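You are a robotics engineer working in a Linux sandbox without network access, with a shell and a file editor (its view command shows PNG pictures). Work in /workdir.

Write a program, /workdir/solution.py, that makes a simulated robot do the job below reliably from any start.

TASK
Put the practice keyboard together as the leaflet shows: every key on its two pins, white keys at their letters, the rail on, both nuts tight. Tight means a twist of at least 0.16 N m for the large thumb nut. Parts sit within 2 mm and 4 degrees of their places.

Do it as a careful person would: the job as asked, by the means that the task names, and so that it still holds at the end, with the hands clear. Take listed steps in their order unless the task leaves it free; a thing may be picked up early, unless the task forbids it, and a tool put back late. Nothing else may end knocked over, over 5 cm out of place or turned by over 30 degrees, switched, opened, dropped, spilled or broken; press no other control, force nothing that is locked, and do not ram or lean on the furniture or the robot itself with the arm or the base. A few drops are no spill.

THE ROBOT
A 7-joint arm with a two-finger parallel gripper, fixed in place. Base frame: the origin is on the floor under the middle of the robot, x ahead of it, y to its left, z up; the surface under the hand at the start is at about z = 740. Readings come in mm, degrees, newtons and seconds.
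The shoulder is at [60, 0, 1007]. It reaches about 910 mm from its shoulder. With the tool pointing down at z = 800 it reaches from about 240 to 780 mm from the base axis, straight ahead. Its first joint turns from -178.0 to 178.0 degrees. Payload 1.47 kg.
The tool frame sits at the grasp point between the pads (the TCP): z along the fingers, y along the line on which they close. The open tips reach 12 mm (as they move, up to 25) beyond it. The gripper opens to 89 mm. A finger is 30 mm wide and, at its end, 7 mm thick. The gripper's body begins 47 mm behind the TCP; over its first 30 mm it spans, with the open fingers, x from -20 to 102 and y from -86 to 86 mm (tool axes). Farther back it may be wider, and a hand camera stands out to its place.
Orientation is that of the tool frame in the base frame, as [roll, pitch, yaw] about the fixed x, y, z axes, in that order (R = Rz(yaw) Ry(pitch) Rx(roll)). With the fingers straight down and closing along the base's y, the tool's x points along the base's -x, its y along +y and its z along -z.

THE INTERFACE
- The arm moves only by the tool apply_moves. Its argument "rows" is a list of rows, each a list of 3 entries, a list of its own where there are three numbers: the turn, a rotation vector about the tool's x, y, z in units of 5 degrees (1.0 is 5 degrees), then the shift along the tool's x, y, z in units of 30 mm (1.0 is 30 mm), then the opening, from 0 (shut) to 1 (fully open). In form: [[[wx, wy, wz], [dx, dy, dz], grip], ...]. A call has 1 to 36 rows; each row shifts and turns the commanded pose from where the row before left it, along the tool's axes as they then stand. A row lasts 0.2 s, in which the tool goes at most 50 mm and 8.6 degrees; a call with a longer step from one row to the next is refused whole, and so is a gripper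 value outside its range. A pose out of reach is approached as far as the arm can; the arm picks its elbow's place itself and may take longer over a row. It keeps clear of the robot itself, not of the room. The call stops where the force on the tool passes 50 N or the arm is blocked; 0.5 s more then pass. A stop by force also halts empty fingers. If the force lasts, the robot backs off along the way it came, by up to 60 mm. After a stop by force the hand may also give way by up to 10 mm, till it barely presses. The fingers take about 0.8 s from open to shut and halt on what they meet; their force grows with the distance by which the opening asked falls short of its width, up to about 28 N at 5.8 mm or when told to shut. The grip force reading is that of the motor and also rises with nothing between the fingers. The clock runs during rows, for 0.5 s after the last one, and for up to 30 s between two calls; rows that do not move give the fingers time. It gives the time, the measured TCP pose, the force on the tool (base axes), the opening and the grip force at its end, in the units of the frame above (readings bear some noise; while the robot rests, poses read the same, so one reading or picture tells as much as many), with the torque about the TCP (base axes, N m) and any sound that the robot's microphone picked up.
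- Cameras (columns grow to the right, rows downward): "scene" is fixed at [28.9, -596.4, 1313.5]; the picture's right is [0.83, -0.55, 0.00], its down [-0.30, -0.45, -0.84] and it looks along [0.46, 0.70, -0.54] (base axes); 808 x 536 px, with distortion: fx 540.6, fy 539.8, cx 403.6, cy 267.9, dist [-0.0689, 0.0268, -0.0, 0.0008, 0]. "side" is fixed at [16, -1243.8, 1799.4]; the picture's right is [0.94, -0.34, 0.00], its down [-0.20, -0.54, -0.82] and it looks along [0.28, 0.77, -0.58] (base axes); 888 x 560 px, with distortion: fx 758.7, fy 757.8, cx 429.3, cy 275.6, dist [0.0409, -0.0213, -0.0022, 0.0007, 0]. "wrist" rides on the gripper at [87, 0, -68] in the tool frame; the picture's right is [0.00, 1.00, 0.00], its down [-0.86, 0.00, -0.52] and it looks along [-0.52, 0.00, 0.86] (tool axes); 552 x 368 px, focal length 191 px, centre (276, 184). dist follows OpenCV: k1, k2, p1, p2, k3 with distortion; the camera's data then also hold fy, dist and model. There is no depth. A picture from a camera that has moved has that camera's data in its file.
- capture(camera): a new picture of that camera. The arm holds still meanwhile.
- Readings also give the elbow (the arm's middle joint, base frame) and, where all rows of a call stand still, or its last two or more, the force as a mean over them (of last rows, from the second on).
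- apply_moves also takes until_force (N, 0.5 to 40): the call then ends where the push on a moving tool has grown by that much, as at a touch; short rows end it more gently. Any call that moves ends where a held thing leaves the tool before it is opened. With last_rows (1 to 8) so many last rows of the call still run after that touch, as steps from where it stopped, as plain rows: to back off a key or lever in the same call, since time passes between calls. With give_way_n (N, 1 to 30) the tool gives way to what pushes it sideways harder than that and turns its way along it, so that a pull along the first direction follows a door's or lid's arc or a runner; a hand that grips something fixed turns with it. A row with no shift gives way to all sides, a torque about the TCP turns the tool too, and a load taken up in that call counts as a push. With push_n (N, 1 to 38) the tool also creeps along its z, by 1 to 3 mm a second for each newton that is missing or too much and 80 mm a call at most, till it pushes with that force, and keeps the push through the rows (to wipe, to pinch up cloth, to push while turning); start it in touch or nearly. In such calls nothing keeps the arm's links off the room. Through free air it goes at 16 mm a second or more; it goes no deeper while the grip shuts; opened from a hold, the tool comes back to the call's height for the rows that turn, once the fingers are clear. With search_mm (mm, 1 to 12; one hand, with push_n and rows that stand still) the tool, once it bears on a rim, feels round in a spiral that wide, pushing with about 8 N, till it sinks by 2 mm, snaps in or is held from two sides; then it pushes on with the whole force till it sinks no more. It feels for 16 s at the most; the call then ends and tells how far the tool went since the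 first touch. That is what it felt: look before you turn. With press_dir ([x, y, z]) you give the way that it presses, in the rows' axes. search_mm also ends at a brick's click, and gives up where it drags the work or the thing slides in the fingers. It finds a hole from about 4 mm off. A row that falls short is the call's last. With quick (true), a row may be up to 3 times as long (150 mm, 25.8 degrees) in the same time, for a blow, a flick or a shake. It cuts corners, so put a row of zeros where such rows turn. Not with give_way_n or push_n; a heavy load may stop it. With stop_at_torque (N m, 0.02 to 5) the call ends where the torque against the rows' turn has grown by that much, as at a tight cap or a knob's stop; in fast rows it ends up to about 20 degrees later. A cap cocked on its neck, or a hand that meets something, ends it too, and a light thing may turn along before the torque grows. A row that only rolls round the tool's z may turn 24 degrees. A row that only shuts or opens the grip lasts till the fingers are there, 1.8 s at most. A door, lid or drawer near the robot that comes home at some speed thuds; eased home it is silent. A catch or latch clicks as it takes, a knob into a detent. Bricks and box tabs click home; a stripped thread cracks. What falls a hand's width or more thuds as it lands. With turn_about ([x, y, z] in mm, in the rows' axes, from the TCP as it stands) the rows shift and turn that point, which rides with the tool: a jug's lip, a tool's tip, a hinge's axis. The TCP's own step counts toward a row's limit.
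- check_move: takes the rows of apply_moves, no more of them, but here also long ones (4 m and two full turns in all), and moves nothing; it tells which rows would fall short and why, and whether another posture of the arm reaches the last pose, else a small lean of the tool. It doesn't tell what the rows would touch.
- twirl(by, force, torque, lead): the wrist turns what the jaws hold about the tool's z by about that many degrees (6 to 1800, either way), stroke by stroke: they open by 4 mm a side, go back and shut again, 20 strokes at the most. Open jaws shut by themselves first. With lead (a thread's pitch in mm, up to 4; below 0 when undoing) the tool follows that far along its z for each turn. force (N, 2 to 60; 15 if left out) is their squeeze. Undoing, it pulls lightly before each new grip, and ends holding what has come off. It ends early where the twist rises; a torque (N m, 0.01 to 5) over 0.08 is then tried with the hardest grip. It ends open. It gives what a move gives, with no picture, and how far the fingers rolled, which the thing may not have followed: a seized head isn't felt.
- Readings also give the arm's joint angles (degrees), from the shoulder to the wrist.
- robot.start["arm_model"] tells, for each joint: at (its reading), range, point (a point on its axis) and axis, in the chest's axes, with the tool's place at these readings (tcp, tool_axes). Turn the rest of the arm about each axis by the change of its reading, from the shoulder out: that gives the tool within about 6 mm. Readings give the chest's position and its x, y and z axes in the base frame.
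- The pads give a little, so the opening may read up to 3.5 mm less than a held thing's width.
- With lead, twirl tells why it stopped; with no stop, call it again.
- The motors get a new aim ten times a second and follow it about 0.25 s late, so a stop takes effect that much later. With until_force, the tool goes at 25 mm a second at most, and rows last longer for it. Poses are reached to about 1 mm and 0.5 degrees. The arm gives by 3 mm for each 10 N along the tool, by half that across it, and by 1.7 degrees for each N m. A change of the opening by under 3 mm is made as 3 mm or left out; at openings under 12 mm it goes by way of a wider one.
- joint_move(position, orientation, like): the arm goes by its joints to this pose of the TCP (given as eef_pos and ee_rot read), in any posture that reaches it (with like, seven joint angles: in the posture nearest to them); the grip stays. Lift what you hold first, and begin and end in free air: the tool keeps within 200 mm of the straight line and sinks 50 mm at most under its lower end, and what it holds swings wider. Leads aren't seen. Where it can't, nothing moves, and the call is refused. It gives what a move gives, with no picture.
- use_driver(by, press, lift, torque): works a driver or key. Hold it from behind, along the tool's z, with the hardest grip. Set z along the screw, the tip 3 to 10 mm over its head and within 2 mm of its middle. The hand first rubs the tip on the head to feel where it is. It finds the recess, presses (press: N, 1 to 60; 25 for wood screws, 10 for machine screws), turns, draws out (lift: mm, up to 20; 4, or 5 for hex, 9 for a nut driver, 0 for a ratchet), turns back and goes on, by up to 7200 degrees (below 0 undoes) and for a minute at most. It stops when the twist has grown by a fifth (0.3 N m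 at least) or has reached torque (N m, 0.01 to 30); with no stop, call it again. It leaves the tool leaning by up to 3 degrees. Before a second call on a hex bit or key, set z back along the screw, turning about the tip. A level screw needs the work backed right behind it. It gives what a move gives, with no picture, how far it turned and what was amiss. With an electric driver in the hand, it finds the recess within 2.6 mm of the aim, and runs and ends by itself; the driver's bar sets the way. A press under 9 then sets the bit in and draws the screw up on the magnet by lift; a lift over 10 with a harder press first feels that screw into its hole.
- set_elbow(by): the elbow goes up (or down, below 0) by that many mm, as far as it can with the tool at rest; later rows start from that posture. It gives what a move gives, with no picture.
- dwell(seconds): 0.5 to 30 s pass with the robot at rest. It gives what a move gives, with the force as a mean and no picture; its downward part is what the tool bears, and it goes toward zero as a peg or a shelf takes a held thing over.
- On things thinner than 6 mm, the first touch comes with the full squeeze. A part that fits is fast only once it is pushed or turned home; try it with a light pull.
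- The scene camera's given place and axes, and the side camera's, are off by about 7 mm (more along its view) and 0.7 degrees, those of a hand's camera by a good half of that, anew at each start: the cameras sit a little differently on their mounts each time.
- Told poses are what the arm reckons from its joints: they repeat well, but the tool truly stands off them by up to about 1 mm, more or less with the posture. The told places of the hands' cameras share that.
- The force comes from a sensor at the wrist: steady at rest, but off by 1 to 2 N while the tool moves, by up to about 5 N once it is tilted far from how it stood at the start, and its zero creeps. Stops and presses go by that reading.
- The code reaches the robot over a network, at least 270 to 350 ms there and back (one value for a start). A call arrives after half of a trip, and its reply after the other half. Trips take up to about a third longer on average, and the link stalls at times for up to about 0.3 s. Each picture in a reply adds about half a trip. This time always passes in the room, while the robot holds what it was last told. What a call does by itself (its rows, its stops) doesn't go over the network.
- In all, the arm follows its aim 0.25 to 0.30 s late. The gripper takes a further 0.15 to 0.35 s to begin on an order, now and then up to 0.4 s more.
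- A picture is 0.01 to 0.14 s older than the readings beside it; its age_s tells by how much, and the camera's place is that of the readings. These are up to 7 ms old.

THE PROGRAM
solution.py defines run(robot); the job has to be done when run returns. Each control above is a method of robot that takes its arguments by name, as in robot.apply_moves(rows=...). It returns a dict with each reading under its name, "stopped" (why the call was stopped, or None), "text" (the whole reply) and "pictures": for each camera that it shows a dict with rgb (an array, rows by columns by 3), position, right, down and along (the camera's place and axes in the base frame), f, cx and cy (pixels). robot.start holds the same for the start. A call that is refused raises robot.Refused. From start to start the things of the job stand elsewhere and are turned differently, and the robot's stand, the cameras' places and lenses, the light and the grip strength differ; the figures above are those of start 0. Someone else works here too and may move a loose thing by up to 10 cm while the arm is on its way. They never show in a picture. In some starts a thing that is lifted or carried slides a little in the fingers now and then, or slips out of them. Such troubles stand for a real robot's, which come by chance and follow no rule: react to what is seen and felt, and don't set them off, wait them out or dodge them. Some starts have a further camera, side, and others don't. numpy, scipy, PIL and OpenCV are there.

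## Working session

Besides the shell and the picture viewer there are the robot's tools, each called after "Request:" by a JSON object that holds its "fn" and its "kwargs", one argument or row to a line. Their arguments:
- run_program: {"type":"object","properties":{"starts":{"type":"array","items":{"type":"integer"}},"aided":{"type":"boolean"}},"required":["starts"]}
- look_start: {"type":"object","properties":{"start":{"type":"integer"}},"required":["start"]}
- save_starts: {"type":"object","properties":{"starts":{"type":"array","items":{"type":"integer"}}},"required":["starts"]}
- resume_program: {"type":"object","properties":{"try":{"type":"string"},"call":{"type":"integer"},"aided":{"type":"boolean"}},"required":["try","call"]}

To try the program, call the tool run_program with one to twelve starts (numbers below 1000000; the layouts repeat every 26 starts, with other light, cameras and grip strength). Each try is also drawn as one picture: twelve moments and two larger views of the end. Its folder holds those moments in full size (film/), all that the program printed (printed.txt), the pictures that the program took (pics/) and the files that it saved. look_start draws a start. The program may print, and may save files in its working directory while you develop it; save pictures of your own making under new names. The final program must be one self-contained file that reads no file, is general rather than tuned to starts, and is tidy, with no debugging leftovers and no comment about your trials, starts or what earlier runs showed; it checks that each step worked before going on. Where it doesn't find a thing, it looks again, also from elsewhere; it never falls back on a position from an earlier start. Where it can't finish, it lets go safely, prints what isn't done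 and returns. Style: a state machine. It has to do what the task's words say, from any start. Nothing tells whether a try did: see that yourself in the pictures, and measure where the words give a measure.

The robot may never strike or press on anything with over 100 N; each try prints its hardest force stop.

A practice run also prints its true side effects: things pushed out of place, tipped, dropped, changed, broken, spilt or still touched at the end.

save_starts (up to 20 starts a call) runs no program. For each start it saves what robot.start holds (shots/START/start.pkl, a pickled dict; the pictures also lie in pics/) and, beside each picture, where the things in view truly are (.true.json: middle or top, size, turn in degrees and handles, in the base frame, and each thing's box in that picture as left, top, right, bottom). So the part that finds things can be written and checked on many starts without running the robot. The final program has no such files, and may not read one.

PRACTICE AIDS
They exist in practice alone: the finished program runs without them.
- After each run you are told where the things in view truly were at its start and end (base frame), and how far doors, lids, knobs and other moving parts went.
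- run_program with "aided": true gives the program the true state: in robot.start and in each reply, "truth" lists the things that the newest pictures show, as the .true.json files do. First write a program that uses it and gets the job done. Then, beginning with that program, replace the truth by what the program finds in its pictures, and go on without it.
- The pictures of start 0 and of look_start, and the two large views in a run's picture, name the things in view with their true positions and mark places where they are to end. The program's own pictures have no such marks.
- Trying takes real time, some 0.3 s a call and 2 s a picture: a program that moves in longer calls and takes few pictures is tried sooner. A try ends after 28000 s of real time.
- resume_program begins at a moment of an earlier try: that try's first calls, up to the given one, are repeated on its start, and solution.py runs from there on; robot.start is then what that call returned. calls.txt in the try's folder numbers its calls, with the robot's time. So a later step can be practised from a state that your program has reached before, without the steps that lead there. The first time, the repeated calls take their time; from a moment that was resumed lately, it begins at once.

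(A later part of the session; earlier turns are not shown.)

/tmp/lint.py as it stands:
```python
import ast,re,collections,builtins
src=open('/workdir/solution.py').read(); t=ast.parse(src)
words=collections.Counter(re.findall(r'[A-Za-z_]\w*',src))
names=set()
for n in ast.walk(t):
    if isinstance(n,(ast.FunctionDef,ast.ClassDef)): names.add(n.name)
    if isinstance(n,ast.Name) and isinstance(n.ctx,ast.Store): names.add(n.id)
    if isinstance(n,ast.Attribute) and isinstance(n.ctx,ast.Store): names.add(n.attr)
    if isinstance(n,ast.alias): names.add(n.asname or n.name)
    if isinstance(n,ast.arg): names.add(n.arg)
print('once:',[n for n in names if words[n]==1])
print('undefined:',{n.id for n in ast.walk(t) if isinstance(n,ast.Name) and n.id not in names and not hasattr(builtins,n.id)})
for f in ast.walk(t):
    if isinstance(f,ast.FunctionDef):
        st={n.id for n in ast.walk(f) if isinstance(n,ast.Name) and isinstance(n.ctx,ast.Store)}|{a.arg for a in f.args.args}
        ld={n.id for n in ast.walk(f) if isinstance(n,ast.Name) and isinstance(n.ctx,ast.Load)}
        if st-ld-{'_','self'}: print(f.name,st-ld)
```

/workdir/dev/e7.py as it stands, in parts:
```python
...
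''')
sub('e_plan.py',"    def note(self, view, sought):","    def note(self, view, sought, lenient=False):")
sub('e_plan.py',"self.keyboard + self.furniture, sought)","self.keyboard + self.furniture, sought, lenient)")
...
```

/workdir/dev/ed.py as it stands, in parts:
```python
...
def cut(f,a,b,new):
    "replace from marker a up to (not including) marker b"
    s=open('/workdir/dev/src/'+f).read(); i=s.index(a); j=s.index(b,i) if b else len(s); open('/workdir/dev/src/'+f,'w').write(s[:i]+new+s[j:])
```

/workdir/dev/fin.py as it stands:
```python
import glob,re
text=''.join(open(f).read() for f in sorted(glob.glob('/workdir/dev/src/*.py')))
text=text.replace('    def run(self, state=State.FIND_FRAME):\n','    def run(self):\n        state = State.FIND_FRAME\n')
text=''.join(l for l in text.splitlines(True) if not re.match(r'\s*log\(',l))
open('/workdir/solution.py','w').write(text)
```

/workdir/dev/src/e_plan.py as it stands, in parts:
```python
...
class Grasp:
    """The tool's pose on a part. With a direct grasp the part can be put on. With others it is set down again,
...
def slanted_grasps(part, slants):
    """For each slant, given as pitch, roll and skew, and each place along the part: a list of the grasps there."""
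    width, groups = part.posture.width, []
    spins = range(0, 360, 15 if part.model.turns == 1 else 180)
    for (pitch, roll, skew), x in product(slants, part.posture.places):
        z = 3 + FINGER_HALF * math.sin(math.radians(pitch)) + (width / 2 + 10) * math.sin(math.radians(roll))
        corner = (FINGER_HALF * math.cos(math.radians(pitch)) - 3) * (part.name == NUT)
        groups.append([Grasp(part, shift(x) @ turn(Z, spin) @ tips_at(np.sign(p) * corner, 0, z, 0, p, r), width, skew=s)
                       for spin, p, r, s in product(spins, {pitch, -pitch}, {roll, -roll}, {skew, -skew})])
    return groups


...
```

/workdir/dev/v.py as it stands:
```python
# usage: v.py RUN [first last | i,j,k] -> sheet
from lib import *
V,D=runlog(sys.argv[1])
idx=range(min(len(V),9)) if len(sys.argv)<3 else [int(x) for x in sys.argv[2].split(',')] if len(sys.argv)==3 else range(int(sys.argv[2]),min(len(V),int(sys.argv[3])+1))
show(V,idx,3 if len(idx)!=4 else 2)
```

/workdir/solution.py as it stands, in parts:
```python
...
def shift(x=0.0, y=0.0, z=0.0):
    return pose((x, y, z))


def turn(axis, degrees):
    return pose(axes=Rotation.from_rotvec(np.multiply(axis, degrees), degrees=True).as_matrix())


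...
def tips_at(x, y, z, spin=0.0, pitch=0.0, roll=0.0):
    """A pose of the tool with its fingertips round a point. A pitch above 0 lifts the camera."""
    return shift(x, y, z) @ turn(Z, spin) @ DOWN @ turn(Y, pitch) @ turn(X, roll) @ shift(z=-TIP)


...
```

Request:
{"fn": "resume_program", "kwargs": {
  "try": "055_start74",
  "call": 263,
  "aided": true
}}

```text
start 74: the program ran to its end; ended at 771 s after 71 calls; force stops 0; side effects: none; picture: runs/057_start74/film.png
truly, at the start (base frame, mm): key frame middle [405.0, 344.0, 779.0], turned -45.0 degrees; white c key middle [540.0, 125.0, 753.0], turned -48.0 degrees; black key middle [243.0, 458.0, 755.0], turned -43.0 degrees; white d key middle [77.0, 683.0, 753.0], turned -61.0 degrees; black key middle [702.0, -18.0, 755.0], turned -14.0 degrees; white e key middle [132.0, 546.0, 753.0], turned -44.0 degrees; white f key middle [633.0, 80.0, 753.0], turned -47.0 degrees; black key middle [500.0, 250.0, 755.0], turned -43.0 degrees; white g key middle [245.0, 390.0, 753.0], turned -44.0 degrees; black key middle [598.0, 105.0, 755.0], turned -47.0 degrees; white a key middle [510.0, 194.0, 753.0], turned -45.0 degrees; black key middle [79.0, 557.0, 755.0], turned -48.0 degrees; white b key middle [195.0, 500.0, 753.0], turned -46.0 degrees; key stop rail middle [305.0, 646.0, 747.0], turned -49.0 degrees; large thumb nut middle [691.0, 337.0, 746.0], turned 4.0 degrees; large thumb nut middle [723.0, 293.0, 746.0], turned -69.0 degrees
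truly, at the end (base frame, mm): key frame middle [405.0, 344.0, 779.0], turned -45.0 degrees; white c key middle [540.0, 125.0, 753.0], turned -48.0 degrees; black key middle [469.0, 320.0, 783.0], turned -45.0 degrees; white d key middle [77.0, 683.0, 753.0], turned -61.0 degrees; black key middle [431.0, 358.0, 783.0], turned -45.0 degrees; white e key middle [132.0, 546.0, 753.0], turned -44.0 degrees; white f key middle [633.0, 80.0, 753.0], turned -47.0 degrees; black key middle [450.0, 339.0, 783.0], turned -45.0 degrees; white g key middle [251.0, 443.0, 753.0], turned -45.0 degrees; black key middle [382.0, 407.0, 783.0], turned -45.0 degrees; white a key middle [510.0, 194.0, 753.0], turned -45.0 degrees; black key middle [402.0, 387.0, 783.0], turned -45.0 degrees; white b key middle [195.0, 500.0, 753.0], turned -46.0 degrees; key stop rail middle [305.0, 646.0, 747.0], turned -49.0 degrees; large thumb nut middle [691.0, 337.0, 746.0], turned 4.0 degrees; large thumb nut middle [723.0, 293.0, 746.0], turned -69.0 degrees
```

Request:
{"fn": "resume_program", "kwargs": {
  "try": "055_start67",
  "call": 256,
  "aided": true
}}

```text
start 67: the program ran to its end; ended at 847 s after 84 calls; force stops 0; side effects: none; picture: runs/058_start67/film.png
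truly, at the start (base frame, mm): key frame middle [406.0, 304.0, 779.0], turned -45.0 degrees; white c key middle [574.0, 106.0, 753.0], turned -43.0 degrees; black key middle [267.0, 462.0, 755.0], turned -42.0 degrees; white d key middle [131.0, 690.0, 753.0], turned -58.0 degrees; black key middle [832.0, 111.0, 755.0], turned -41.0 degrees; white e key middle [171.0, 514.0, 753.0], turned -48.0 degrees; white f key middle [652.0, 21.0, 753.0], turned -44.0 degrees; black key middle [541.0, 221.0, 755.0], turned -45.0 degrees; white g key middle [276.0, 408.0, 753.0], turned -45.0 degrees; black key middle [661.0, 101.0, 755.0], turned -47.0 degrees; white a key middle [515.0, 129.0, 753.0], turned -47.0 degrees; black key middle [125.0, 536.0, 755.0], turned -46.0 degrees; white b key middle [194.0, 459.0, 753.0], turned -42.0 degrees; key stop rail middle [344.0, 607.0, 747.0], turned -45.0 degrees; large thumb nut middle [659.0, 329.0, 746.0], turned -126.0 degrees; large thumb nut middle [722.0, 275.0, 746.0], turned 47.0 degrees
truly, at the end (base frame, mm): key frame middle [406.0, 304.0, 779.0], turned -45.0 degrees; white c key middle [575.0, 106.0, 753.0], turned -42.0 degrees; black key middle [470.0, 280.0, 783.0], turned -45.0 degrees; white d key middle [131.0, 690.0, 753.0], turned -58.0 degrees; black key middle [451.0, 299.0, 783.0], turned -45.0 degrees; white e key middle [171.0, 514.0, 753.0], turned -48.0 degrees; white f key middle [652.0, 21.0, 753.0], turned -44.0 degrees; black key middle [383.0, 367.0, 783.0], turned -45.0 degrees; white g key middle [144.0, 578.0, 753.0], turned -45.0 degrees; black key middle [403.0, 347.0, 783.0], turned -45.0 degrees; white a key middle [514.0, 131.0, 753.0], turned -46.0 degrees; black key middle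 [432.0, 318.0, 783.0], turned -45.0 degrees; white b key middle [194.0, 459.0, 753.0], turned -42.0 degrees; key stop rail middle [344.0, 607.0, 747.0], turned -45.0 degrees; large thumb nut middle [659.0, 329.0, 746.0], turned -126.0 degrees; large thumb nut middle [722.0, 275.0, 746.0], turned 47.0 degrees
```

Request:
{"fn": "resume_program", "kwargs": {
  "try": "053_start61",
  "call": 214,
  "aided": true
}}

```text
start 61: the program ran to its end; ended at 691 s after 103 calls; force stops 0; side effects: none; picture: runs/059_start61/film.png
truly, at the start (base frame, mm): key frame middle [408.0, 379.0, 779.0], turned -49.0 degrees; white c key middle [612.0, 194.0, 753.0], turned -49.0 degrees; black key middle [231.0, 458.0, 755.0], turned -45.0 degrees; white d key middle [156.0, 694.0, 753.0], turned -44.0 degrees; black key middle [724.0, 32.0, 755.0], turned -68.0 degrees; white e key middle [172.0, 566.0, 753.0], turned -45.0 degrees; white f key middle [688.0, 147.0, 753.0], turned -48.0 degrees; black key middle [544.0, 309.0, 755.0], turned -48.0 degrees; white g key middle [281.0, 459.0, 753.0], turned -45.0 degrees; black key middle [621.0, 139.0, 755.0], turned -46.0 degrees; white a key middle [522.0, 175.0, 753.0], turned -47.0 degrees; black key middle [145.0, 628.0, 755.0], turned -47.0 degrees; white b key middle [234.0, 534.0, 753.0], turned -45.0 degrees; key stop rail middle [337.0, 675.0, 747.0], turned -46.0 degrees; large thumb nut middle [733.0, 384.0, 746.0], turned 102.0 degrees; large thumb nut middle [672.0, 337.0, 746.0], turned 41.0 degrees
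truly, at the end (base frame, mm): key frame middle [408.0, 379.0, 779.0], turned -49.0 degrees; white c key middle [612.0, 194.0, 753.0], turned -49.0 degrees; black key middle [470.0, 351.0, 783.0], turned -49.0 degrees; white d key middle [156.0, 694.0, 753.0], turned -44.0 degrees; black key middle [435.0, 392.0, 783.0], turned -49.0 degrees; white e key middle [172.0, 566.0, 753.0], turned -45.0 degrees; white f key middle [688.0, 147.0, 753.0], turned -48.0 degrees; black key middle [389.0, 444.0, 783.0], turned -49.0 degrees; white g key middle [536.0, 250.0, 753.0], turned -49.0 degrees; black key middle [408.0, 423.0, 783.0], turned -49.0 degrees; white a key middle [522.0, 175.0, 753.0], turned -47.0 degrees; black key middle [453.0, 371.0, 783.0], turned -49.0 degrees; white b key middle [234.0, 534.0, 753.0], turned -45.0 degrees; key stop rail middle [337.0, 675.0, 747.0], turned -46.0 degrees; large thumb nut middle [733.0, 384.0, 746.0], turned 102.0 degrees; large thumb nut middle [672.0, 337.0, 746.0], turned 41.0 degrees
```

```bash
cd /workdir/dev; for r in 056_start69 057_start74 058_start67 059_start61; do echo "== $r"; grep -vE "<apply|^  frame|^  rest|^  over|^  insert|pic|^   [A-Za-z]+[~^]*\[|CHOOSE|ALIGN|PUT_ON|track|down|grip|brought|hand" ../runs/$r/log.txt | cut -c1-105 | sed 's/  */ /g' | head -32; done; sed -n 206,212p ../runs/056_start69/calls.txt; sed -n 206,210p ../runs/055_start69/calls.txt; python v.py 056_start69 0,1
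```

```text
== 056_start69
#214 431s SURVEY black
 grasp black False 0.0 0 [ 3. 0. -42.4 0. 0. 0. ] [-103.06 -232.83 -37.52]
#228 479s APPROACH black
 confirm 0:77/17/52 [ 0.56 -1. -0.2 ] 74
 leaning [-0.26 -0.2 -5.42 2.1 0.59 -0.25] 0.99 0.96 95
#231 514s PICK black
#236 522s CARRY black
#238 526s FOLLOW_FRAME black
#245 539s RETREAT black
#245 539s SET_DOWN black
 set [-103.28 -232.75 -37.77] [ 0.09 -0.15 9.32 -0.15 0.11 0.06] 9.322557331707912 [-0.5 -0.8 -0.1] 
 set [-103.28 -232.75 -37.77] [-0.01 -0.1 7.62 -0.15 0.11 0.06] 7.622557331707867 [ 0.1 -0.7 -0.5] 
== 057_start74
#263 600s DRAG black
 touch [-35.03 126.07 11.2 129.89 124.4 -0. ] [-1.1 -2.1 5.3]
 dragged [-35.24 154.88 11.2 129.79 124.31 -0.01] [ 1.1 -2.3 5.5]
#267 616s LOOK_AROUND black
 grasp black False 5 2 [-34.41 0. -30.62 0. 10. 0. ] [-34.26 148.75 3.46]
#271 624s APPROACH black
 confirm 2:100/100/88 [-0.26 -0.75 0.01] 88
#274 630s PICK black
#279 638s SET_DOWN black
 set [ 20. 560. 0.] [ 1. 0.48 0.06 0. -0.1 0.13] 0.061015548345608295 [-0.1 -0.6 0.7] 17.9
 grasp black False 0.5 2 [ 0. 29.71 -29.51 7.85 -7.85 89.75] [ 20. 560. 0.]
#283 653s APPROACH black
 confirm 2:100/100/96 [ 1.6 0.27 -0.1 ] 96
#287 662s PICK black
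#292 670s SET_DOWN black
 set [ 20. -390. 0.] [ 0.46 -0.17 0.27 -0. -0.13 -0.18] 0.23313925316290351 [-0.3 -0.7 -0.6] 23.9
#297 691s LOOK_AROUND black
 grasp black False 0.5 2 [ 0. 29.71 -29.51 7.85 -7.85 89.75] [ 20.17 -391.34 -0.38]
#301 699s APPROACH black
 confirm 2:100/100/96 [ 0.36 0.38 -0.18] 96
#304 708s PICK black
#309 716s SET_DOWN black
 set [ 20. -390. 0.] [ 0.54 0.2 0.11 0.1 -0.03 -0.17] -0.16400757598705695 [-0.3 -0.7 -0.6] 23.
#313 729s LOOK_AROUND black
 grasp black False 0.0 0 [ 3. 0. -42.4 0. 0. 0. ] [ 20.25 -380.99 -0.08]
#317 738s APPROACH black
 confirm 0:100/100/96 [-0.21 0.05 0.1 ] 96
#320 743s PICK black
#325 751s CARRY black
#330 764s CHECK black
#333 767s RETREAT 
== 058_start67
#256 577s SURVEY black
#271 620s DRAG black
 touch [ 13.07 128.5 10.8 179.9 -0.73 -0. ] [0.4 0. 0. ]
 dragged [ 13.11 157.16 10.8 179.8 -0.88 -0. ] [ 2.3 -1.8 4.3]
#275 666s LOOK_AROUND black
#279 672s SURVEY black
 grasp G True 16 0 [-12.7 0. -32.5 0. 30. 0. ] [ -8.53 166.9 0.05]
#294 718s APPROACH black
 confirm 0:95/78/130 [-0.67 4.21 -0.61] 137
#297 751s PICK black
#302 758s SET_DOWN black
 set [ 20. 380. 0.] [-0.19 0.47 -0.2 -0. -0. -0.26] -0.19999966024363403 [ 1.1 0.4 -0.4] 12.6
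 grasp black False 0.5 1 [ -0. -29.71 -29.51 -7.85 -7.85 -89.75] [ 13.8 141.25 2.86]
#306 771s APPROACH black
 confirm 1:98/100/92 [-0.2 -0.49 0.12] 94
#310 781s PICK black
#315 788s SET_DOWN black
 set [ 20. 550. 0.] [ 0.44 0.51 0.03 -0.2 0.04 -0.03] 0.49853998739479266 [ 1.1 -0.2 -0.6] 24.1
#319 802s LOOK_AROUND black
 grasp black False 0.0 0 [ 3. 0. -42.4 0. 0. 0. ] [ 19.99 541.82 -0.26]
#323 812s APPROACH black
 confirm 0:100/100/96 [-0.06 0.08 0.23] 96
#326 818s PICK black
#331 826s CARRY black
#336 840s CHECK black
#339 844s RETREAT 
== 059_start61
#214 433s SURVEY black
 grasp black False 24 3 [-110. 0. -28.4 0. 0. 0. ] [-84.03 118.22 3.83]
#229 475s APPROACH black
 confirm 3:100/100/62 [-0.38 -0.17 -0.03] 62
#232 513s PICK black
#237 520s SET_DOWN black
 set [-30. 180. 0.] [ 0.54 -0. 0.27 0.2 -0.33 -0.12] 0.24216645719911867 [0.1 0.3 0.5] 12.1
 grasp black False 0.5 3 [ 20. 0. -36.4 0. 0. 0. ] [-30. 180. 0.]
#241 532s APPROACH black
 confirm 3:100/100/96 [-0.21 0.12 -0.09] 96
#245 538s PICK black
#250 546s SET_DOWN black
 set [ 20. 540. -0.] [-0.29 2.86 3.13 0.1 0.19 -0.11] 4.199082969296001 [0. 0.1 0.3] 12.4
#254 560s LOOK_AROUND black
 grasp black False 8 1 [-38.69 0. -32. -0. 20. -0. ] [ 18.61 522.75 -0.36]
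#258 567s APPROACH black
 confirm 1:100/100/96 [ 0.39 0.5 -0.03] 96
#261 572s PICK black
#266 580s SET_DOWN black
 set [-30. 340. 0.] [ 0.92 0.1 -0.1 0. -0. 0.07] -0.09998881178501051 [ 0. -0.1 0.6] 18.0
 grasp black False 0.5 1 [ -0. -29.71 -29.51 -7.85 -7.85 -89.75] [-30. 340. 0.]
#270 594s APPROACH black
 confirm 1:100/100/96 [ 1.39 -0.63 -0.05] 96
#274 602s PICK black
#279 610s SET_DOWN black
 set [ 20. 460. 0.] [ 0.32 0.05 -0.07 -0.1 0.27 0.03] 0.026564231233692226 [0. 0.2 0.4] 24.0
#283 623s LOOK_AROUND black
 grasp black False 4 0 [-60. 0. -28.4 0. 0. 0. ] [ 19.72 451.49 -0.39]
#287 632s APPROACH black
 confirm 0:100/100/76 [-0.06 -0.51 0.42] 76
#290 638s PICK black
#295 646s SET_DOWN black
206 425.8 s joint_move
207 426.1 s capture
208 430.9 s apply_moves
209 433.8 s apply_moves
210 434.1 s capture
211 449.2 s apply_moves
212 450.7 s joint_move
206 423.8 s joint_move
207 424.1 s capture
208 428.9 s apply_moves
209 430.4 s joint_move
210 430.8 s capture
```

View /workdir/v/a.png

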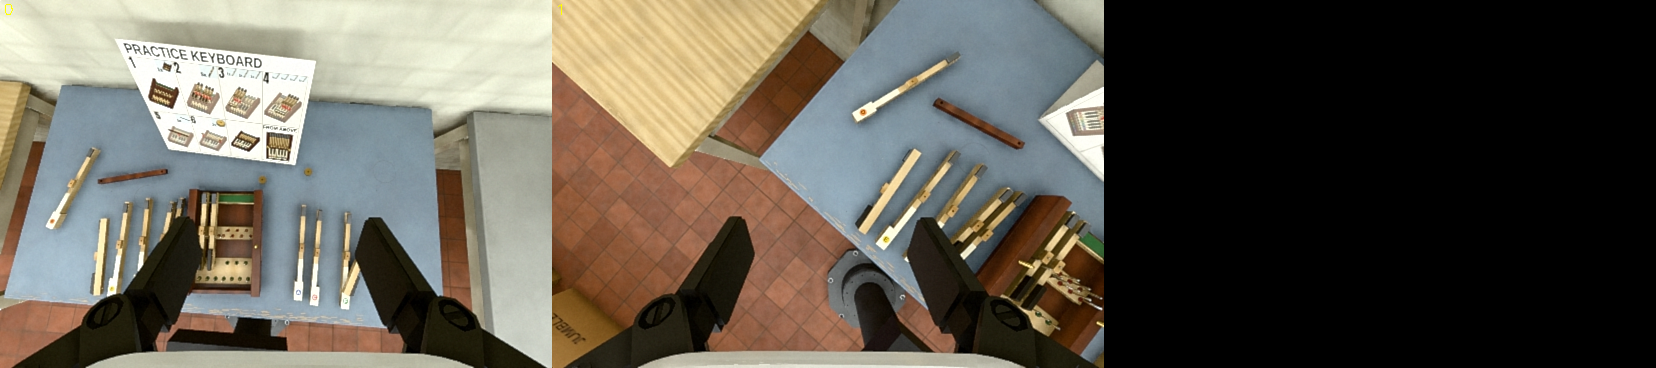

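```bash
cd /workdir/dev; rm -rf src_059; cp -r src src_059; python fin.py; python -m py_compile /workdir/solution.py; python /tmp/lint.py; awk 'length>120{print FILENAME": "FNR": "$0}' /workdir/solution.py; grep -nE "DBG|log\(|open\(|truth" /workdir/solution.py; wc -l /workdir/solution.py
```

```text
once: ['tighten', 'retreat', 'approach', 'put_on', 'follow_frame', 'drag', 'choose', 'carry', 'retake', 'pick', 'align', 'look_around', 'calibrate', 'check']
undefined: {'trouble'}
/workdir/solution.py: 1133:         groups.append([Grasp(part, shift(x) @ turn(Z, spin) @ tips_at(np.sign(p) * corner, 0, z, 0, p, r), width, skew=s)
449:        blueness = np.log(sample[:, 2] / sample[:, 0])
451:        red, light, blue = np.log((self.rgb + 4) / (table + 3)).transpose(2, 0, 1)
1718 /workdir/solution.py
```

```bash
cd /workdir/dev; cat > /tmp/ed2.py <<'E'
import sys; sys.path.insert(0,'/workdir/dev')
from ed import *
cut('e_plan.py','        groups.append([Grasp(part, shift(x) @ turn(Z, spin)','    return groups','''        ways = product(spins, {pitch, -pitch}, {roll, -roll}, {skew, -skew})
        groups.append([Grasp(part, shift(x) @ turn(Z, spin) @ tips_at(np.sign(p) * corner, 0, z, 0, p, r), width,
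                             skew=s) for spin, p, r, s in ways])
''')
E
python /tmp/ed2.py; rm -rf src_059; cp -r src src_059; python fin.py; python -m py_compile /workdir/solution.py; python /tmp/lint.py; awk 'length>120{print FILENAME": "FNR": "$0}' /workdir/solution.py; python -c "print([(s,s%26) for s in range(338,364)])"
```

```text
once: ['check', 'look_around', 'choose', 'approach', 'retreat', 'follow_frame', 'tighten', 'align', 'retake', 'pick', 'carry', 'calibrate', 'drag', 'put_on']
undefined: {'trouble'}
[(338, 0), (339, 1), (340, 2), (341, 3), (342, 4), (343, 5), (344, 6), (345, 7), (346, 8), (347, 9), (348, 10), (349, 11), (350, 12), (351, 13), (352, 14), (353, 15), (354, 16), (355, 17), (356, 18), (357, 19), (358, 20), (359, 21), (360, 22), (361, 23), (362, 24), (363, 25)]
```

Request:
{"fn": "run_program", "kwargs": {
  "starts": [338,339,340,341,343,349,355,357,358,360,361,362],
  "aided": false
}}

```text
start 338: the program ran to its end; ended at 864 s after 305 calls; force stops 0; side effects: none; picture: runs/060_start338/film.png
truly, at the start (base frame, mm): key frame middle [527.0, 119.0, 779.0], turned -98.0 degrees; white c key middle [479.0, -132.0, 753.0], turned -88.0 degrees; black key middle [521.0, 317.0, 755.0], turned -88.0 degrees; white d key middle [452.0, 573.0, 753.0], turned -72.0 degrees; black key middle [461.0, -299.0, 755.0], turned -94.0 degrees; white e key middle [475.0, 436.0, 753.0], turned -90.0 degrees; white f key middle [556.0, -238.0, 753.0], turned -86.0 degrees; black key middle [468.0, -36.0, 755.0], turned -89.0 degrees; white g key middle [495.0, 277.0, 753.0], turned -89.0 degrees; black key middle [494.0, -183.0, 755.0], turned -89.0 degrees; white a key middle [451.0, -77.0, 753.0], turned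 -92.0 degrees; black key middle [485.0, 472.0, 755.0], turned -92.0 degrees; white b key middle [460.0, 369.0, 753.0], turned -89.0 degrees; key stop rail middle [706.0, 456.0, 747.0], turned -130.0 degrees; large thumb nut middle [632.0, -45.0, 746.0], turned 37.0 degrees; large thumb nut middle [662.0, -171.0, 746.0], turned -28.0 degrees
truly, at the end (base frame, mm): key frame middle [527.0, 119.0, 779.0], turned -98.0 degrees; white c key middle [540.0, 188.0, 781.0], turned -98.0 degrees; black key middle [560.0, 147.0, 783.0], turned -98.0 degrees; white d key middle [536.0, 165.0, 781.0], turned -98.0 degrees; black key middle [546.0, 53.0, 783.0], turned -98.0 degrees; white e key middle [533.0, 141.0, 781.0], turned -98.0 degrees; white f key middle [530.0, 118.0, 781.0], turned -98.0 degrees; black key middle [564.0, 175.0, 783.0], turned -98.0 degrees; white g key middle [526.0, 95.0, 781.0], turned -98.0 degrees; black key middle [554.0, 106.0, 783.0], turned -98.0 degrees; white a key middle [523.0, 72.0, 781.0], turned -98.0 degrees; black key middle [550.0, 79.0, 783.0], turned -98.0 degrees; white b key middle [519.0, 48.0, 781.0], turned -98.0 degrees; key stop rail middle [516.0, 120.0, 798.0], turned -98.0 degrees; large thumb nut middle [530.0, 215.0, 811.0], turned 13.0 degrees; large thumb nut middle [502.0, 25.0, 811.0], turned -42.0 degrees

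start 339: the program ran to its end; ended at 901 s after 320 calls; force stops 0; side effects: none; picture: runs/060_start339/film.png
truly, at the start (base frame, mm): key frame middle [310.0, -287.0, 779.0], turned -133.0 degrees; white c key middle [123.0, -464.0, 753.0], turned -133.0 degrees; black key middle [449.0, -148.0, 755.0], turned -135.0 degrees; white d key middle [719.0, -32.0, 753.0], turned -160.0 degrees; black key middle [139.0, -716.0, 755.0], turned -140.0 degrees; white e key middle [523.0, -52.0, 753.0], turned -130.0 degrees; white f key middle [117.0, -615.0, 753.0], turned -135.0 degrees; black key middle [201.0, -390.0, 755.0], turned -140.0 degrees; white g key middle [451.0, -211.0, 753.0], turned -134.0 degrees; black key middle [129.0, -541.0, 755.0], turned -130.0 degrees; white a key middle [174.0, -440.0, 753.0], turned -138.0 degrees; black key middle [610.0, -58.0, 755.0], turned -137.0 degrees; white b key middle [481.0, -110.0, 753.0], turned -136.0 degrees; key stop rail middle [610.0, -317.0, 747.0], turned 47.0 degrees; large thumb nut middle [305.0, -563.0, 746.0], turned -11.0 degrees; large thumb nut middle [304.0, -703.0, 746.0], turned -76.0 degrees
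truly, at the end (base frame, mm): key frame middle [310.0, -287.0, 779.0], turned -133.0 degrees; white c key middle [360.0, -237.0, 781.0], turned -133.0 degrees; black key middle [353.0, -282.0, 783.0], turned -133.0 degrees; white d key middle [344.0, -254.0, 781.0], turned -133.0 degrees; black key middle [289.0, -351.0, 783.0], turned -133.0 degrees; white e key middle [328.0, -272.0, 781.0], turned -133.0 degrees; white f key middle [312.0, -289.0, 781.0], turned -133.0 degrees; black key middle [372.0, -261.0, 783.0], turned -133.0 degrees; white g key middle [296.0, -306.0, 781.0], turned -133.0 degrees; black key middle [325.0, -312.0, 783.0], turned -133.0 degrees; white a key middle [280.0, -323.0, 781.0], turned -133.0 degrees; black key middle [307.0, -332.0, 783.0], turned -132.0 degrees; white b key middle [264.0, -340.0, 781.0], turned -133.0 degrees; key stop rail middle [302.0, -279.0, 798.0], turned 47.0 degrees; large thumb nut middle [367.0, -209.0, 811.0], turned -53.0 degrees; large thumb nut middle [237.0, -350.0, 811.0], turned -104.0 degrees

start 340: the program ran to its end; ended at 983 s after 343 calls; force stops 0; side effects: none; picture: runs/060_start340/film.png
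truly, at the start (base frame, mm): key frame middle [359.0, 449.0, 779.0], turned -48.0 degrees; white c key middle [532.0, 263.0, 753.0], turned -50.0 degrees; black key middle [193.0, 585.0, 755.0], turned -45.0 degrees; white d key middle [6.0, 748.0, 753.0], turned -53.0 degrees; black key middle [650.0, 112.0, 755.0], turned -35.0 degrees; white e key middle [90.0, 626.0, 753.0], turned -45.0 degrees; white f key middle [617.0, 191.0, 753.0], turned -42.0 degrees; black key middle [449.0, 329.0, 755.0], turned -45.0 degrees; white g key middle [196.0, 533.0, 753.0], turned -47.0 degrees; black key middle [588.0, 222.0, 755.0], turned -46.0 degrees; white a key middle [460.0, 279.0, 753.0], turned -47.0 degrees; black key middle [30.0, 658.0, 755.0], turned -43.0 degrees; white b key middle [147.0, 597.0, 753.0], turned -42.0 degrees; key stop rail middle [277.0, 765.0, 747.0], turned -36.0 degrees; large thumb nut middle [611.0, 465.0, 746.0], turned -39.0 degrees; large thumb nut middle [677.0, 364.0, 746.0], turned -56.0 degrees
truly, at the end (base frame, mm): key frame middle [359.0, 448.0, 779.0], turned -48.0 degrees; white c key middle [314.0, 502.0, 781.0], turned -48.0 degrees; black key middle [358.0, 492.0, 783.0], turned -48.0 degrees; white d key middle [329.0, 485.0, 781.0], turned -48.0 degrees; black key middle [422.0, 421.0, 783.0], turned -48.0 degrees; white e key middle [345.0, 467.0, 781.0], turned -47.0 degrees; white f key middle [361.0, 450.0, 781.0], turned -48.0 degrees; black key middle [339.0, 512.0, 783.0], turned -48.0 degrees; white g key middle [377.0, 433.0, 781.0], turned -48.0 degrees; black key middle [385.0, 461.0, 783.0], turned -48.0 degrees; white a key middle [393.0, 415.0, 781.0], turned -48.0 degrees; black key middle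 [404.0, 441.0, 783.0], turned -48.0 degrees; white b key middle [409.0, 398.0, 781.0], turned -48.0 degrees; key stop rail middle [351.0, 441.0, 798.0], turned -48.0 degrees; large thumb nut middle [286.0, 512.0, 811.0], turned -9.0 degrees; large thumb nut middle [416.0, 370.0, 811.0], turned -27.0 degrees

start 341: the program ran to its end; ended at 951 s after 346 calls; force stops 0; side effects: none; picture: runs/060_start341/film.png
truly, at the start (base frame, mm): key frame middle [320.0, 344.0, 779.0], turned -41.0 degrees; white c key middle [504.0, 173.0, 753.0], turned -48.0 degrees; black key middle [161.0, 473.0, 755.0], turned -49.0 degrees; white d key middle [72.0, 747.0, 753.0], turned -45.0 degrees; black key middle [718.0, 105.0, 755.0], turned -61.0 degrees; white e key middle [103.0, 566.0, 753.0], turned -47.0 degrees; white f key middle [579.0, 78.0, 753.0], turned -43.0 degrees; black key middle [420.0, 232.0, 755.0], turned -48.0 degrees; white g key middle [197.0, 436.0, 753.0], turned -48.0 degrees; black key middle [587.0, 176.0, 755.0], turned -45.0 degrees; white a key middle [459.0, 206.0, 753.0], turned -44.0 degrees; black key middle [114.0, 677.0, 755.0], turned -58.0 degrees; white b key middle [123.0, 509.0, 753.0], turned -49.0 degrees; key stop rail middle [319.0, 755.0, 747.0], turned -155.0 degrees; large thumb nut middle [576.0, 332.0, 746.0], turned 65.0 degrees; large thumb nut middle [700.0, 287.0, 746.0], turned -39.0 degrees
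truly, at the end (base frame, mm): key frame middle [320.0, 344.0, 779.0], turned -41.0 degrees; white c key middle [269.0, 393.0, 781.0], turned -41.0 degrees; black key middle [314.0, 387.0, 783.0], turned -41.0 degrees; white d key middle [286.0, 377.0, 781.0], turned -41.0 degrees; black key middle [385.0, 324.0, 783.0], turned -41.0 degrees; white e key middle [304.0, 361.0, 781.0], turned -42.0 degrees; white f key middle [322.0, 346.0, 781.0], turned -42.0 degrees; black key middle [293.0, 406.0, 783.0], turned -41.0 degrees; white g key middle [339.0, 330.0, 781.0], turned -41.0 degrees; black key middle [345.0, 360.0, 783.0], turned -41.0 degrees; white a key middle [357.0, 315.0, 781.0], turned -42.0 degrees; black key middle [365.0, 342.0, 783.0], turned -41.0 degrees; white b key middle [374.0, 299.0, 781.0], turned -41.0 degrees; key stop rail middle [312.0, 335.0, 798.0], turned -41.0 degrees; large thumb nut middle [241.0, 399.0, 811.0], turned 56.0 degrees; large thumb nut middle [385.0, 272.0, 811.0], turned -33.0 degrees

start 343: the program ran to its end; ended at 1047 s after 391 calls; force stops 0; side effects: none; picture: runs/060_start343/film.png
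truly, at the start (base frame, mm): key frame middle [452.0, 343.0, 779.0], turned -40.0 degrees; white c key middle [601.0, 103.0, 753.0], turned -42.0 degrees; black key middle [272.0, 455.0, 755.0], turned -44.0 degrees; white d key middle [86.0, 624.0, 753.0], turned -62.0 degrees; black key middle [807.0, 49.0, 755.0], turned 112.0 degrees; white e key middle [215.0, 551.0, 753.0], turned -46.0 degrees; white f key middle [674.0, 41.0, 753.0], turned -47.0 degrees; black key middle [604.0, 250.0, 755.0], turned -48.0 degrees; white g key middle [317.0, 449.0, 753.0], turned -45.0 degrees; black key middle [679.0, 122.0, 755.0], turned -43.0 degrees; white a key middle [590.0, 165.0, 753.0], turned -43.0 degrees; black key middle [134.0, 544.0, 755.0], turned -48.0 degrees; white b key middle [221.0, 497.0, 753.0], turned -46.0 degrees; key stop rail middle [367.0, 632.0, 747.0], turned -47.0 degrees; large thumb nut middle [740.0, 335.0, 746.0], turned -38.0 degrees; large thumb nut middle [767.0, 370.0, 746.0], turned 125.0 degrees
truly, at the end (base frame, mm): key frame middle [453.0, 343.0, 779.0], turned -40.0 degrees; white c key middle [400.0, 390.0, 781.0], turned -40.0 degrees; black key middle [445.0, 386.0, 783.0], turned -40.0 degrees; white d key middle [418.0, 375.0, 781.0], turned -40.0 degrees; black key middle [518.0, 324.0, 783.0], turned -40.0 degrees; white e key middle [436.0, 360.0, 781.0], turned -40.0 degrees; white f key middle [454.0, 345.0, 781.0], turned -40.0 degrees; black key middle [424.0, 404.0, 783.0], turned -40.0 degrees; white g key middle [472.0, 330.0, 781.0], turned -40.0 degrees; black key middle [477.0, 359.0, 783.0], turned -40.0 degrees; white a key middle [490.0, 315.0, 781.0], turned -40.0 degrees; black key middle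 [498.0, 342.0, 783.0], turned -40.0 degrees; white b key middle [508.0, 299.0, 781.0], turned -40.0 degrees; key stop rail middle [445.0, 335.0, 798.0], turned -40.0 degrees; large thumb nut middle [372.0, 396.0, 811.0], turned -8.0 degrees; large thumb nut middle [519.0, 273.0, 811.0], turned 173.0 degrees

start 349: the program ran to its end; ended at 1075 s after 390 calls; force stops 0; side effects: none; picture: runs/060_start349/film.png
truly, at the start (base frame, mm): key frame middle [411.0, 383.0, 779.0], turned -47.0 degrees; white c key middle [582.0, 148.0, 753.0], turned -45.0 degrees; black key middle [292.0, 534.0, 755.0], turned -44.0 degrees; white d key middle [83.0, 761.0, 753.0], turned -23.0 degrees; black key middle [691.0, 17.0, 755.0], turned -50.0 degrees; white e key middle [157.0, 557.0, 753.0], turned -42.0 degrees; white f key middle [684.0, 119.0, 753.0], turned -49.0 degrees; black key middle [537.0, 272.0, 755.0], turned -43.0 degrees; white g key middle [283.0, 458.0, 753.0], turned -45.0 degrees; black key middle [630.0, 148.0, 755.0], turned -45.0 degrees; white a key middle [545.0, 170.0, 753.0], turned -45.0 degrees; black key middle [118.0, 600.0, 755.0], turned -54.0 degrees; white b key middle [200.0, 516.0, 753.0], turned -51.0 degrees; key stop rail middle [369.0, 677.0, 747.0], turned 125.0 degrees; large thumb nut middle [655.0, 311.0, 746.0], turned -56.0 degrees; large thumb nut middle [724.0, 264.0, 746.0], turned -22.0 degrees
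truly, at the end (base frame, mm): key frame middle [411.0, 382.0, 779.0], turned -47.0 degrees; white c key middle [364.0, 436.0, 781.0], turned -47.0 degrees; black key middle [409.0, 426.0, 783.0], turned -47.0 degrees; white d key middle [380.0, 418.0, 781.0], turned -47.0 degrees; black key middle [474.0, 356.0, 783.0], turned -47.0 degrees; white e key middle [396.0, 401.0, 781.0], turned -47.0 degrees; white f key middle [413.0, 384.0, 781.0], turned -47.0 degrees; black key middle [389.0, 446.0, 783.0], turned -47.0 degrees; white g key middle [428.0, 367.0, 781.0], turned -47.0 degrees; black key middle [437.0, 396.0, 783.0], turned -47.0 degrees; white a key middle [445.0, 350.0, 781.0], turned -47.0 degrees; black key middle [455.0, 376.0, 783.0], turned -47.0 degrees; white b key middle [461.0, 333.0, 781.0], turned -47.0 degrees; key stop rail middle [403.0, 375.0, 798.0], turned 133.0 degrees; large thumb nut middle [337.0, 445.0, 811.0], turned -51.0 degrees; large thumb nut middle [468.0, 305.0, 811.0], turned 23.0 degrees

start 355: the program ran to its end; ended at 1028 s after 362 calls; force stops 0; side effects: none; picture: runs/060_start355/film.png
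truly, at the start (base frame, mm): key frame middle [457.0, 76.0, 779.0], turned -87.0 degrees; white c key middle [430.0, -202.0, 753.0], turned -93.0 degrees; black key middle [450.0, 277.0, 755.0], turned -90.0 degrees; white d key middle [583.0, 573.0, 753.0], turned -107.0 degrees; black key middle [460.0, -349.0, 755.0], turned -100.0 degrees; white e key middle [412.0, 392.0, 753.0], turned -87.0 degrees; white f key middle [427.0, -290.0, 753.0], turned -93.0 degrees; black key middle [385.0, -99.0, 755.0], turned -82.0 degrees; white g key middle [437.0, 234.0, 753.0], turned -94.0 degrees; black key middle [450.0, -241.0, 755.0], turned -90.0 degrees; white a key middle [441.0, -150.0, 753.0], turned -91.0 degrees; black key middle [389.0, 465.0, 755.0], turned -77.0 degrees; white b key middle [427.0, 327.0, 753.0], turned -86.0 degrees; key stop rail middle [629.0, 398.0, 747.0], turned 103.0 degrees; large thumb nut middle [648.0, -18.0, 746.0], turned 115.0 degrees; large thumb nut middle [684.0, -163.0, 746.0], turned -79.0 degrees
truly, at the end (base frame, mm): key frame middle [457.0, 76.0, 779.0], turned -87.0 degrees; white c key middle [455.0, 146.0, 781.0], turned -87.0 degrees; black key middle [483.0, 111.0, 783.0], turned -87.0 degrees; white d key middle [457.0, 123.0, 781.0], turned -87.0 degrees; black key middle [488.0, 16.0, 783.0], turned -87.0 degrees; white e key middle [458.0, 99.0, 781.0], turned -87.0 degrees; white f key middle [459.0, 76.0, 781.0], turned -87.0 degrees; black key middle [481.0, 138.0, 783.0], turned -87.0 degrees; white g key middle [461.0, 52.0, 781.0], turned -87.0 degrees; black key middle [485.0, 69.0, 783.0], turned -87.0 degrees; white a key middle [462.0, 29.0, 781.0], turned -87.0 degrees; black key middle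 [487.0, 42.0, 783.0], turned -87.0 degrees; white b key middle [463.0, 5.0, 781.0], turned -87.0 degrees; key stop rail middle [445.0, 76.0, 798.0], turned 93.0 degrees; large thumb nut middle [440.0, 171.0, 811.0], turned 101.0 degrees; large thumb nut middle [451.0, -21.0, 811.0], turned -144.0 degrees

start 357: the program ran to its end; ended at 1011 s after 384 calls; force stops 0; side effects: none; picture: runs/060_start357/film.png
truly, at the start (base frame, mm): key frame middle [386.0, 321.0, 779.0], turned -45.0 degrees; white c key middle [541.0, 128.0, 753.0], turned -52.0 degrees; black key middle [228.0, 479.0, 755.0], turned -45.0 degrees; white d key middle [9.0, 655.0, 753.0], turned -27.0 degrees; black key middle [746.0, 52.0, 755.0], turned -46.0 degrees; white e key middle [118.0, 528.0, 753.0], turned -46.0 degrees; white f key middle [701.0, 123.0, 753.0], turned -47.0 degrees; black key middle [444.0, 193.0, 755.0], turned -43.0 degrees; white g key middle [243.0, 414.0, 753.0], turned -36.0 degrees; black key middle [565.0, 70.0, 755.0], turned -42.0 degrees; white a key middle [491.0, 176.0, 753.0], turned -46.0 degrees; black key middle [127.0, 633.0, 755.0], turned -38.0 degrees; white b key middle [164.0, 491.0, 753.0], turned -45.0 degrees; key stop rail middle [318.0, 598.0, 747.0], turned -40.0 degrees; large thumb nut middle [681.0, 235.0, 746.0], turned -107.0 degrees; large thumb nut middle [780.0, 327.0, 746.0], turned 62.0 degrees
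truly, at the end (base frame, mm): key frame middle [386.0, 321.0, 779.0], turned -45.0 degrees; white c key middle [338.0, 373.0, 781.0], turned -45.0 degrees; black key middle [382.0, 364.0, 783.0], turned -45.0 degrees; white d key middle [354.0, 356.0, 781.0], turned -45.0 degrees; black key middle [450.0, 297.0, 783.0], turned -45.0 degrees; white e key middle [371.0, 340.0, 781.0], turned -45.0 degrees; white f key middle [388.0, 323.0, 781.0], turned -45.0 degrees; black key middle [363.0, 384.0, 783.0], turned -45.0 degrees; white g key middle [404.0, 307.0, 781.0], turned -45.0 degrees; black key middle [412.0, 335.0, 783.0], turned -45.0 degrees; white a key middle [420.0, 290.0, 781.0], turned -45.0 degrees; black key middle [430.0, 316.0, 783.0], turned -45.0 degrees; white b key middle [437.0, 273.0, 781.0], turned -45.0 degrees; key stop rail middle [378.0, 314.0, 798.0], turned -45.0 degrees; large thumb nut middle [310.0, 382.0, 811.0], turned -89.0 degrees; large thumb nut middle [446.0, 245.0, 811.0], turned 107.0 degrees

start 358: the program ran to its end; ended at 946 s after 344 calls; force stops 0; side effects: none; picture: runs/060_start358/film.png
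truly, at the start (base frame, mm): key frame middle [443.0, 271.0, 779.0], turned -44.0 degrees; white c key middle [602.0, 44.0, 753.0], turned -50.0 degrees; black key middle [306.0, 416.0, 755.0], turned -46.0 degrees; white d key middle [130.0, 684.0, 753.0], turned 147.0 degrees; black key middle [734.0, -64.0, 755.0], turned -48.0 degrees; white e key middle [185.0, 512.0, 753.0], turned -49.0 degrees; white f key middle [693.0, -8.0, 753.0], turned -51.0 degrees; black key middle [556.0, 191.0, 755.0], turned -45.0 degrees; white g key middle [329.0, 377.0, 753.0], turned -47.0 degrees; black key middle [666.0, 42.0, 755.0], turned -45.0 degrees; white a key middle [565.0, 88.0, 753.0], turned -42.0 degrees; black key middle [241.0, 675.0, 755.0], turned -34.0 degrees; white b key middle [242.0, 451.0, 753.0], turned -54.0 degrees; key stop rail middle [432.0, 658.0, 747.0], turned -160.0 degrees; large thumb nut middle [715.0, 186.0, 746.0], turned -157.0 degrees; large thumb nut middle [680.0, 259.0, 746.0], turned -114.0 degrees
truly, at the end (base frame, mm): key frame middle [443.0, 271.0, 779.0], turned -44.0 degrees; white c key middle [394.0, 322.0, 781.0], turned -44.0 degrees; black key middle [439.0, 314.0, 783.0], turned -44.0 degrees; white d key middle [411.0, 306.0, 781.0], turned -44.0 degrees; black key middle [506.0, 248.0, 783.0], turned -44.0 degrees; white e key middle [428.0, 290.0, 781.0], turned -44.0 degrees; white f key middle [445.0, 273.0, 781.0], turned -44.0 degrees; black key middle [418.0, 334.0, 783.0], turned -44.0 degrees; white g key middle [461.0, 257.0, 781.0], turned -44.0 degrees; black key middle [468.0, 285.0, 783.0], turned -44.0 degrees; white a key middle [478.0, 240.0, 781.0], turned -44.0 degrees; black key middle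 [487.0, 267.0, 783.0], turned -44.0 degrees; white b key middle [495.0, 224.0, 781.0], turned -44.0 degrees; key stop rail middle [434.0, 264.0, 798.0], turned -44.0 degrees; large thumb nut middle [504.0, 197.0, 811.0], turned -141.0 degrees; large thumb nut middle [366.0, 330.0, 811.0], turned -80.0 degrees

start 360: the program ran to its end; ended at 925 s after 396 calls; force stops 0; side effects: none; picture: runs/060_start360/film.png
truly, at the start (base frame, mm): key frame middle [405.0, 344.0, 779.0], turned -45.0 degrees; white c key middle [540.0, 125.0, 753.0], turned -48.0 degrees; black key middle [243.0, 458.0, 755.0], turned -43.0 degrees; white d key middle [77.0, 683.0, 753.0], turned -61.0 degrees; black key middle [702.0, -18.0, 755.0], turned -14.0 degrees; white e key middle [132.0, 546.0, 753.0], turned -44.0 degrees; white f key middle [633.0, 80.0, 753.0], turned -47.0 degrees; black key middle [500.0, 250.0, 755.0], turned -43.0 degrees; white g key middle [245.0, 390.0, 753.0], turned -44.0 degrees; black key middle [598.0, 105.0, 755.0], turned -47.0 degrees; white a key middle [510.0, 194.0, 753.0], turned -45.0 degrees; black key middle [79.0, 557.0, 755.0], turned -48.0 degrees; white b key middle [195.0, 500.0, 753.0], turned -46.0 degrees; key stop rail middle [305.0, 646.0, 747.0], turned -49.0 degrees; large thumb nut middle [691.0, 337.0, 746.0], turned 4.0 degrees; large thumb nut middle [723.0, 293.0, 746.0], turned -69.0 degrees
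truly, at the end (base frame, mm): key frame middle [405.0, 344.0, 779.0], turned -45.0 degrees; white c key middle [357.0, 395.0, 781.0], turned -45.0 degrees; black key middle [382.0, 407.0, 783.0], turned -45.0 degrees; white d key middle [374.0, 379.0, 781.0], turned -45.0 degrees; black key middle [450.0, 339.0, 783.0], turned -45.0 degrees; white e key middle [390.0, 363.0, 781.0], turned -45.0 degrees; white f key middle [407.0, 346.0, 781.0], turned -45.0 degrees; black key middle [469.0, 320.0, 783.0], turned -45.0 degrees; white g key middle [424.0, 330.0, 781.0], turned -45.0 degrees; black key middle [402.0, 387.0, 783.0], turned -45.0 degrees; white a key middle [440.0, 313.0, 781.0], turned -45.0 degrees; black key middle [431.0, 358.0, 783.0], turned -45.0 degrees; white b key middle [457.0, 296.0, 781.0], turned -45.0 degrees; key stop rail middle [398.0, 336.0, 798.0], turned -45.0 degrees; large thumb nut middle [709.0, 407.0, 752.0], turned -14.0 degrees; large thumb nut middle [329.0, 404.0, 811.0], turned -103.0 degrees
Not done: nut

start 361: the program ran to its end; ended at 1304 s after 507 calls; force stops 0; side effects: none; picture: runs/060_start361/film.png
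truly, at the start (base frame, mm): key frame middle [404.0, 339.0, 779.0], turned -46.0 degrees; white c key middle [572.0, 168.0, 753.0], turned -41.0 degrees; black key middle [232.0, 484.0, 755.0], turned -43.0 degrees; white d key middle [99.0, 727.0, 753.0], turned 107.0 degrees; black key middle [812.0, 144.0, 755.0], turned -43.0 degrees; white e key middle [179.0, 580.0, 753.0], turned -39.0 degrees; white f key middle [666.0, 115.0, 753.0], turned -45.0 degrees; black key middle [463.0, 195.0, 755.0], turned -43.0 degrees; white g key middle [272.0, 437.0, 753.0], turned -39.0 degrees; black key middle [621.0, 136.0, 755.0], turned -40.0 degrees; white a key middle [528.0, 200.0, 753.0], turned -46.0 degrees; black key middle [117.0, 606.0, 755.0], turned -44.0 degrees; white b key middle [194.0, 513.0, 753.0], turned -44.0 degrees; key stop rail middle [347.0, 688.0, 747.0], turned -33.0 degrees; large thumb nut middle [639.0, 331.0, 746.0], turned -74.0 degrees; large thumb nut middle [755.0, 272.0, 746.0], turned -79.0 degrees
truly, at the end (base frame, mm): key frame middle [404.0, 339.0, 779.0], turned -46.0 degrees; white c key middle [357.0, 392.0, 781.0], turned -46.0 degrees; black key middle [467.0, 313.0, 783.0], turned -46.0 degrees; white d key middle [373.0, 374.0, 781.0], turned -47.0 degrees; black key middle [448.0, 333.0, 783.0], turned -46.0 degrees; white e key middle [389.0, 358.0, 781.0], turned -46.0 degrees; white f key middle [405.0, 341.0, 781.0], turned -46.0 degrees; black key middle [382.0, 402.0, 783.0], turned -46.0 degrees; white g key middle [422.0, 324.0, 781.0], turned -46.0 degrees; black key middle [401.0, 382.0, 783.0], turned -46.0 degrees; white a key middle [438.0, 307.0, 781.0], turned -46.0 degrees; black key middle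 [429.0, 352.0, 783.0], turned -46.0 degrees; white b key middle [454.0, 289.0, 781.0], turned -46.0 degrees; key stop rail middle [396.0, 331.0, 798.0], turned -46.0 degrees; large thumb nut middle [329.0, 401.0, 811.0], turned -106.0 degrees; large thumb nut middle [462.0, 262.0, 811.0], turned -92.0 degrees

start 362: the program ran to its end; ended at 927 s after 330 calls; force stops 0; side effects: none; picture: runs/060_start362/film.png
truly, at the start (base frame, mm): key frame middle [360.0, 387.0, 779.0], turned -53.0 degrees; white c key middle [514.0, 176.0, 753.0], turned -38.0 degrees; black key middle [193.0, 514.0, 755.0], turned -45.0 degrees; white d key middle [83.0, 755.0, 753.0], turned -33.0 degrees; black key middle [668.0, 35.0, 755.0], turned -52.0 degrees; white e key middle [102.0, 562.0, 753.0], turned -44.0 degrees; white f key middle [597.0, 110.0, 753.0], turned -45.0 degrees; black key middle [414.0, 221.0, 755.0], turned -44.0 degrees; white g key middle [197.0, 466.0, 753.0], turned -46.0 degrees; black key middle [547.0, 135.0, 755.0], turned -44.0 degrees; white a key middle [476.0, 218.0, 753.0], turned -45.0 degrees; black key middle [65.0, 588.0, 755.0], turned -49.0 degrees; white b key middle [136.0, 508.0, 753.0], turned -46.0 degrees; key stop rail middle [277.0, 710.0, 747.0], turned -44.0 degrees; large thumb nut middle [569.0, 456.0, 746.0], turned -95.0 degrees; large thumb nut middle [650.0, 306.0, 746.0], turned -67.0 degrees
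truly, at the end (base frame, mm): key frame middle [360.0, 387.0, 779.0], turned -53.0 degrees; white c key middle [320.0, 445.0, 781.0], turned -53.0 degrees; black key middle [363.0, 430.0, 783.0], turned -53.0 degrees; white d key middle [334.0, 426.0, 781.0], turned -53.0 degrees; black key middle [420.0, 354.0, 783.0], turned -53.0 degrees; white e key middle [348.0, 408.0, 781.0], turned -53.0 degrees; white f key middle [362.0, 389.0, 781.0], turned -53.0 degrees; black key middle [346.0, 453.0, 783.0], turned -53.0 degrees; white g key middle [376.0, 370.0, 781.0], turned -53.0 degrees; black key middle [388.0, 397.0, 783.0], turned -53.0 degrees; white a key middle [390.0, 351.0, 781.0], turned -53.0 degrees; black key middle [404.0, 376.0, 783.0], turned -53.0 degrees; white b key middle [404.0, 332.0, 781.0], turned -53.0 degrees; key stop rail middle [351.0, 381.0, 798.0], turned -53.0 degrees; large thumb nut middle [294.0, 457.0, 811.0], turned -105.0 degrees; large thumb nut middle [409.0, 304.0, 811.0], turned -115.0 degrees
```

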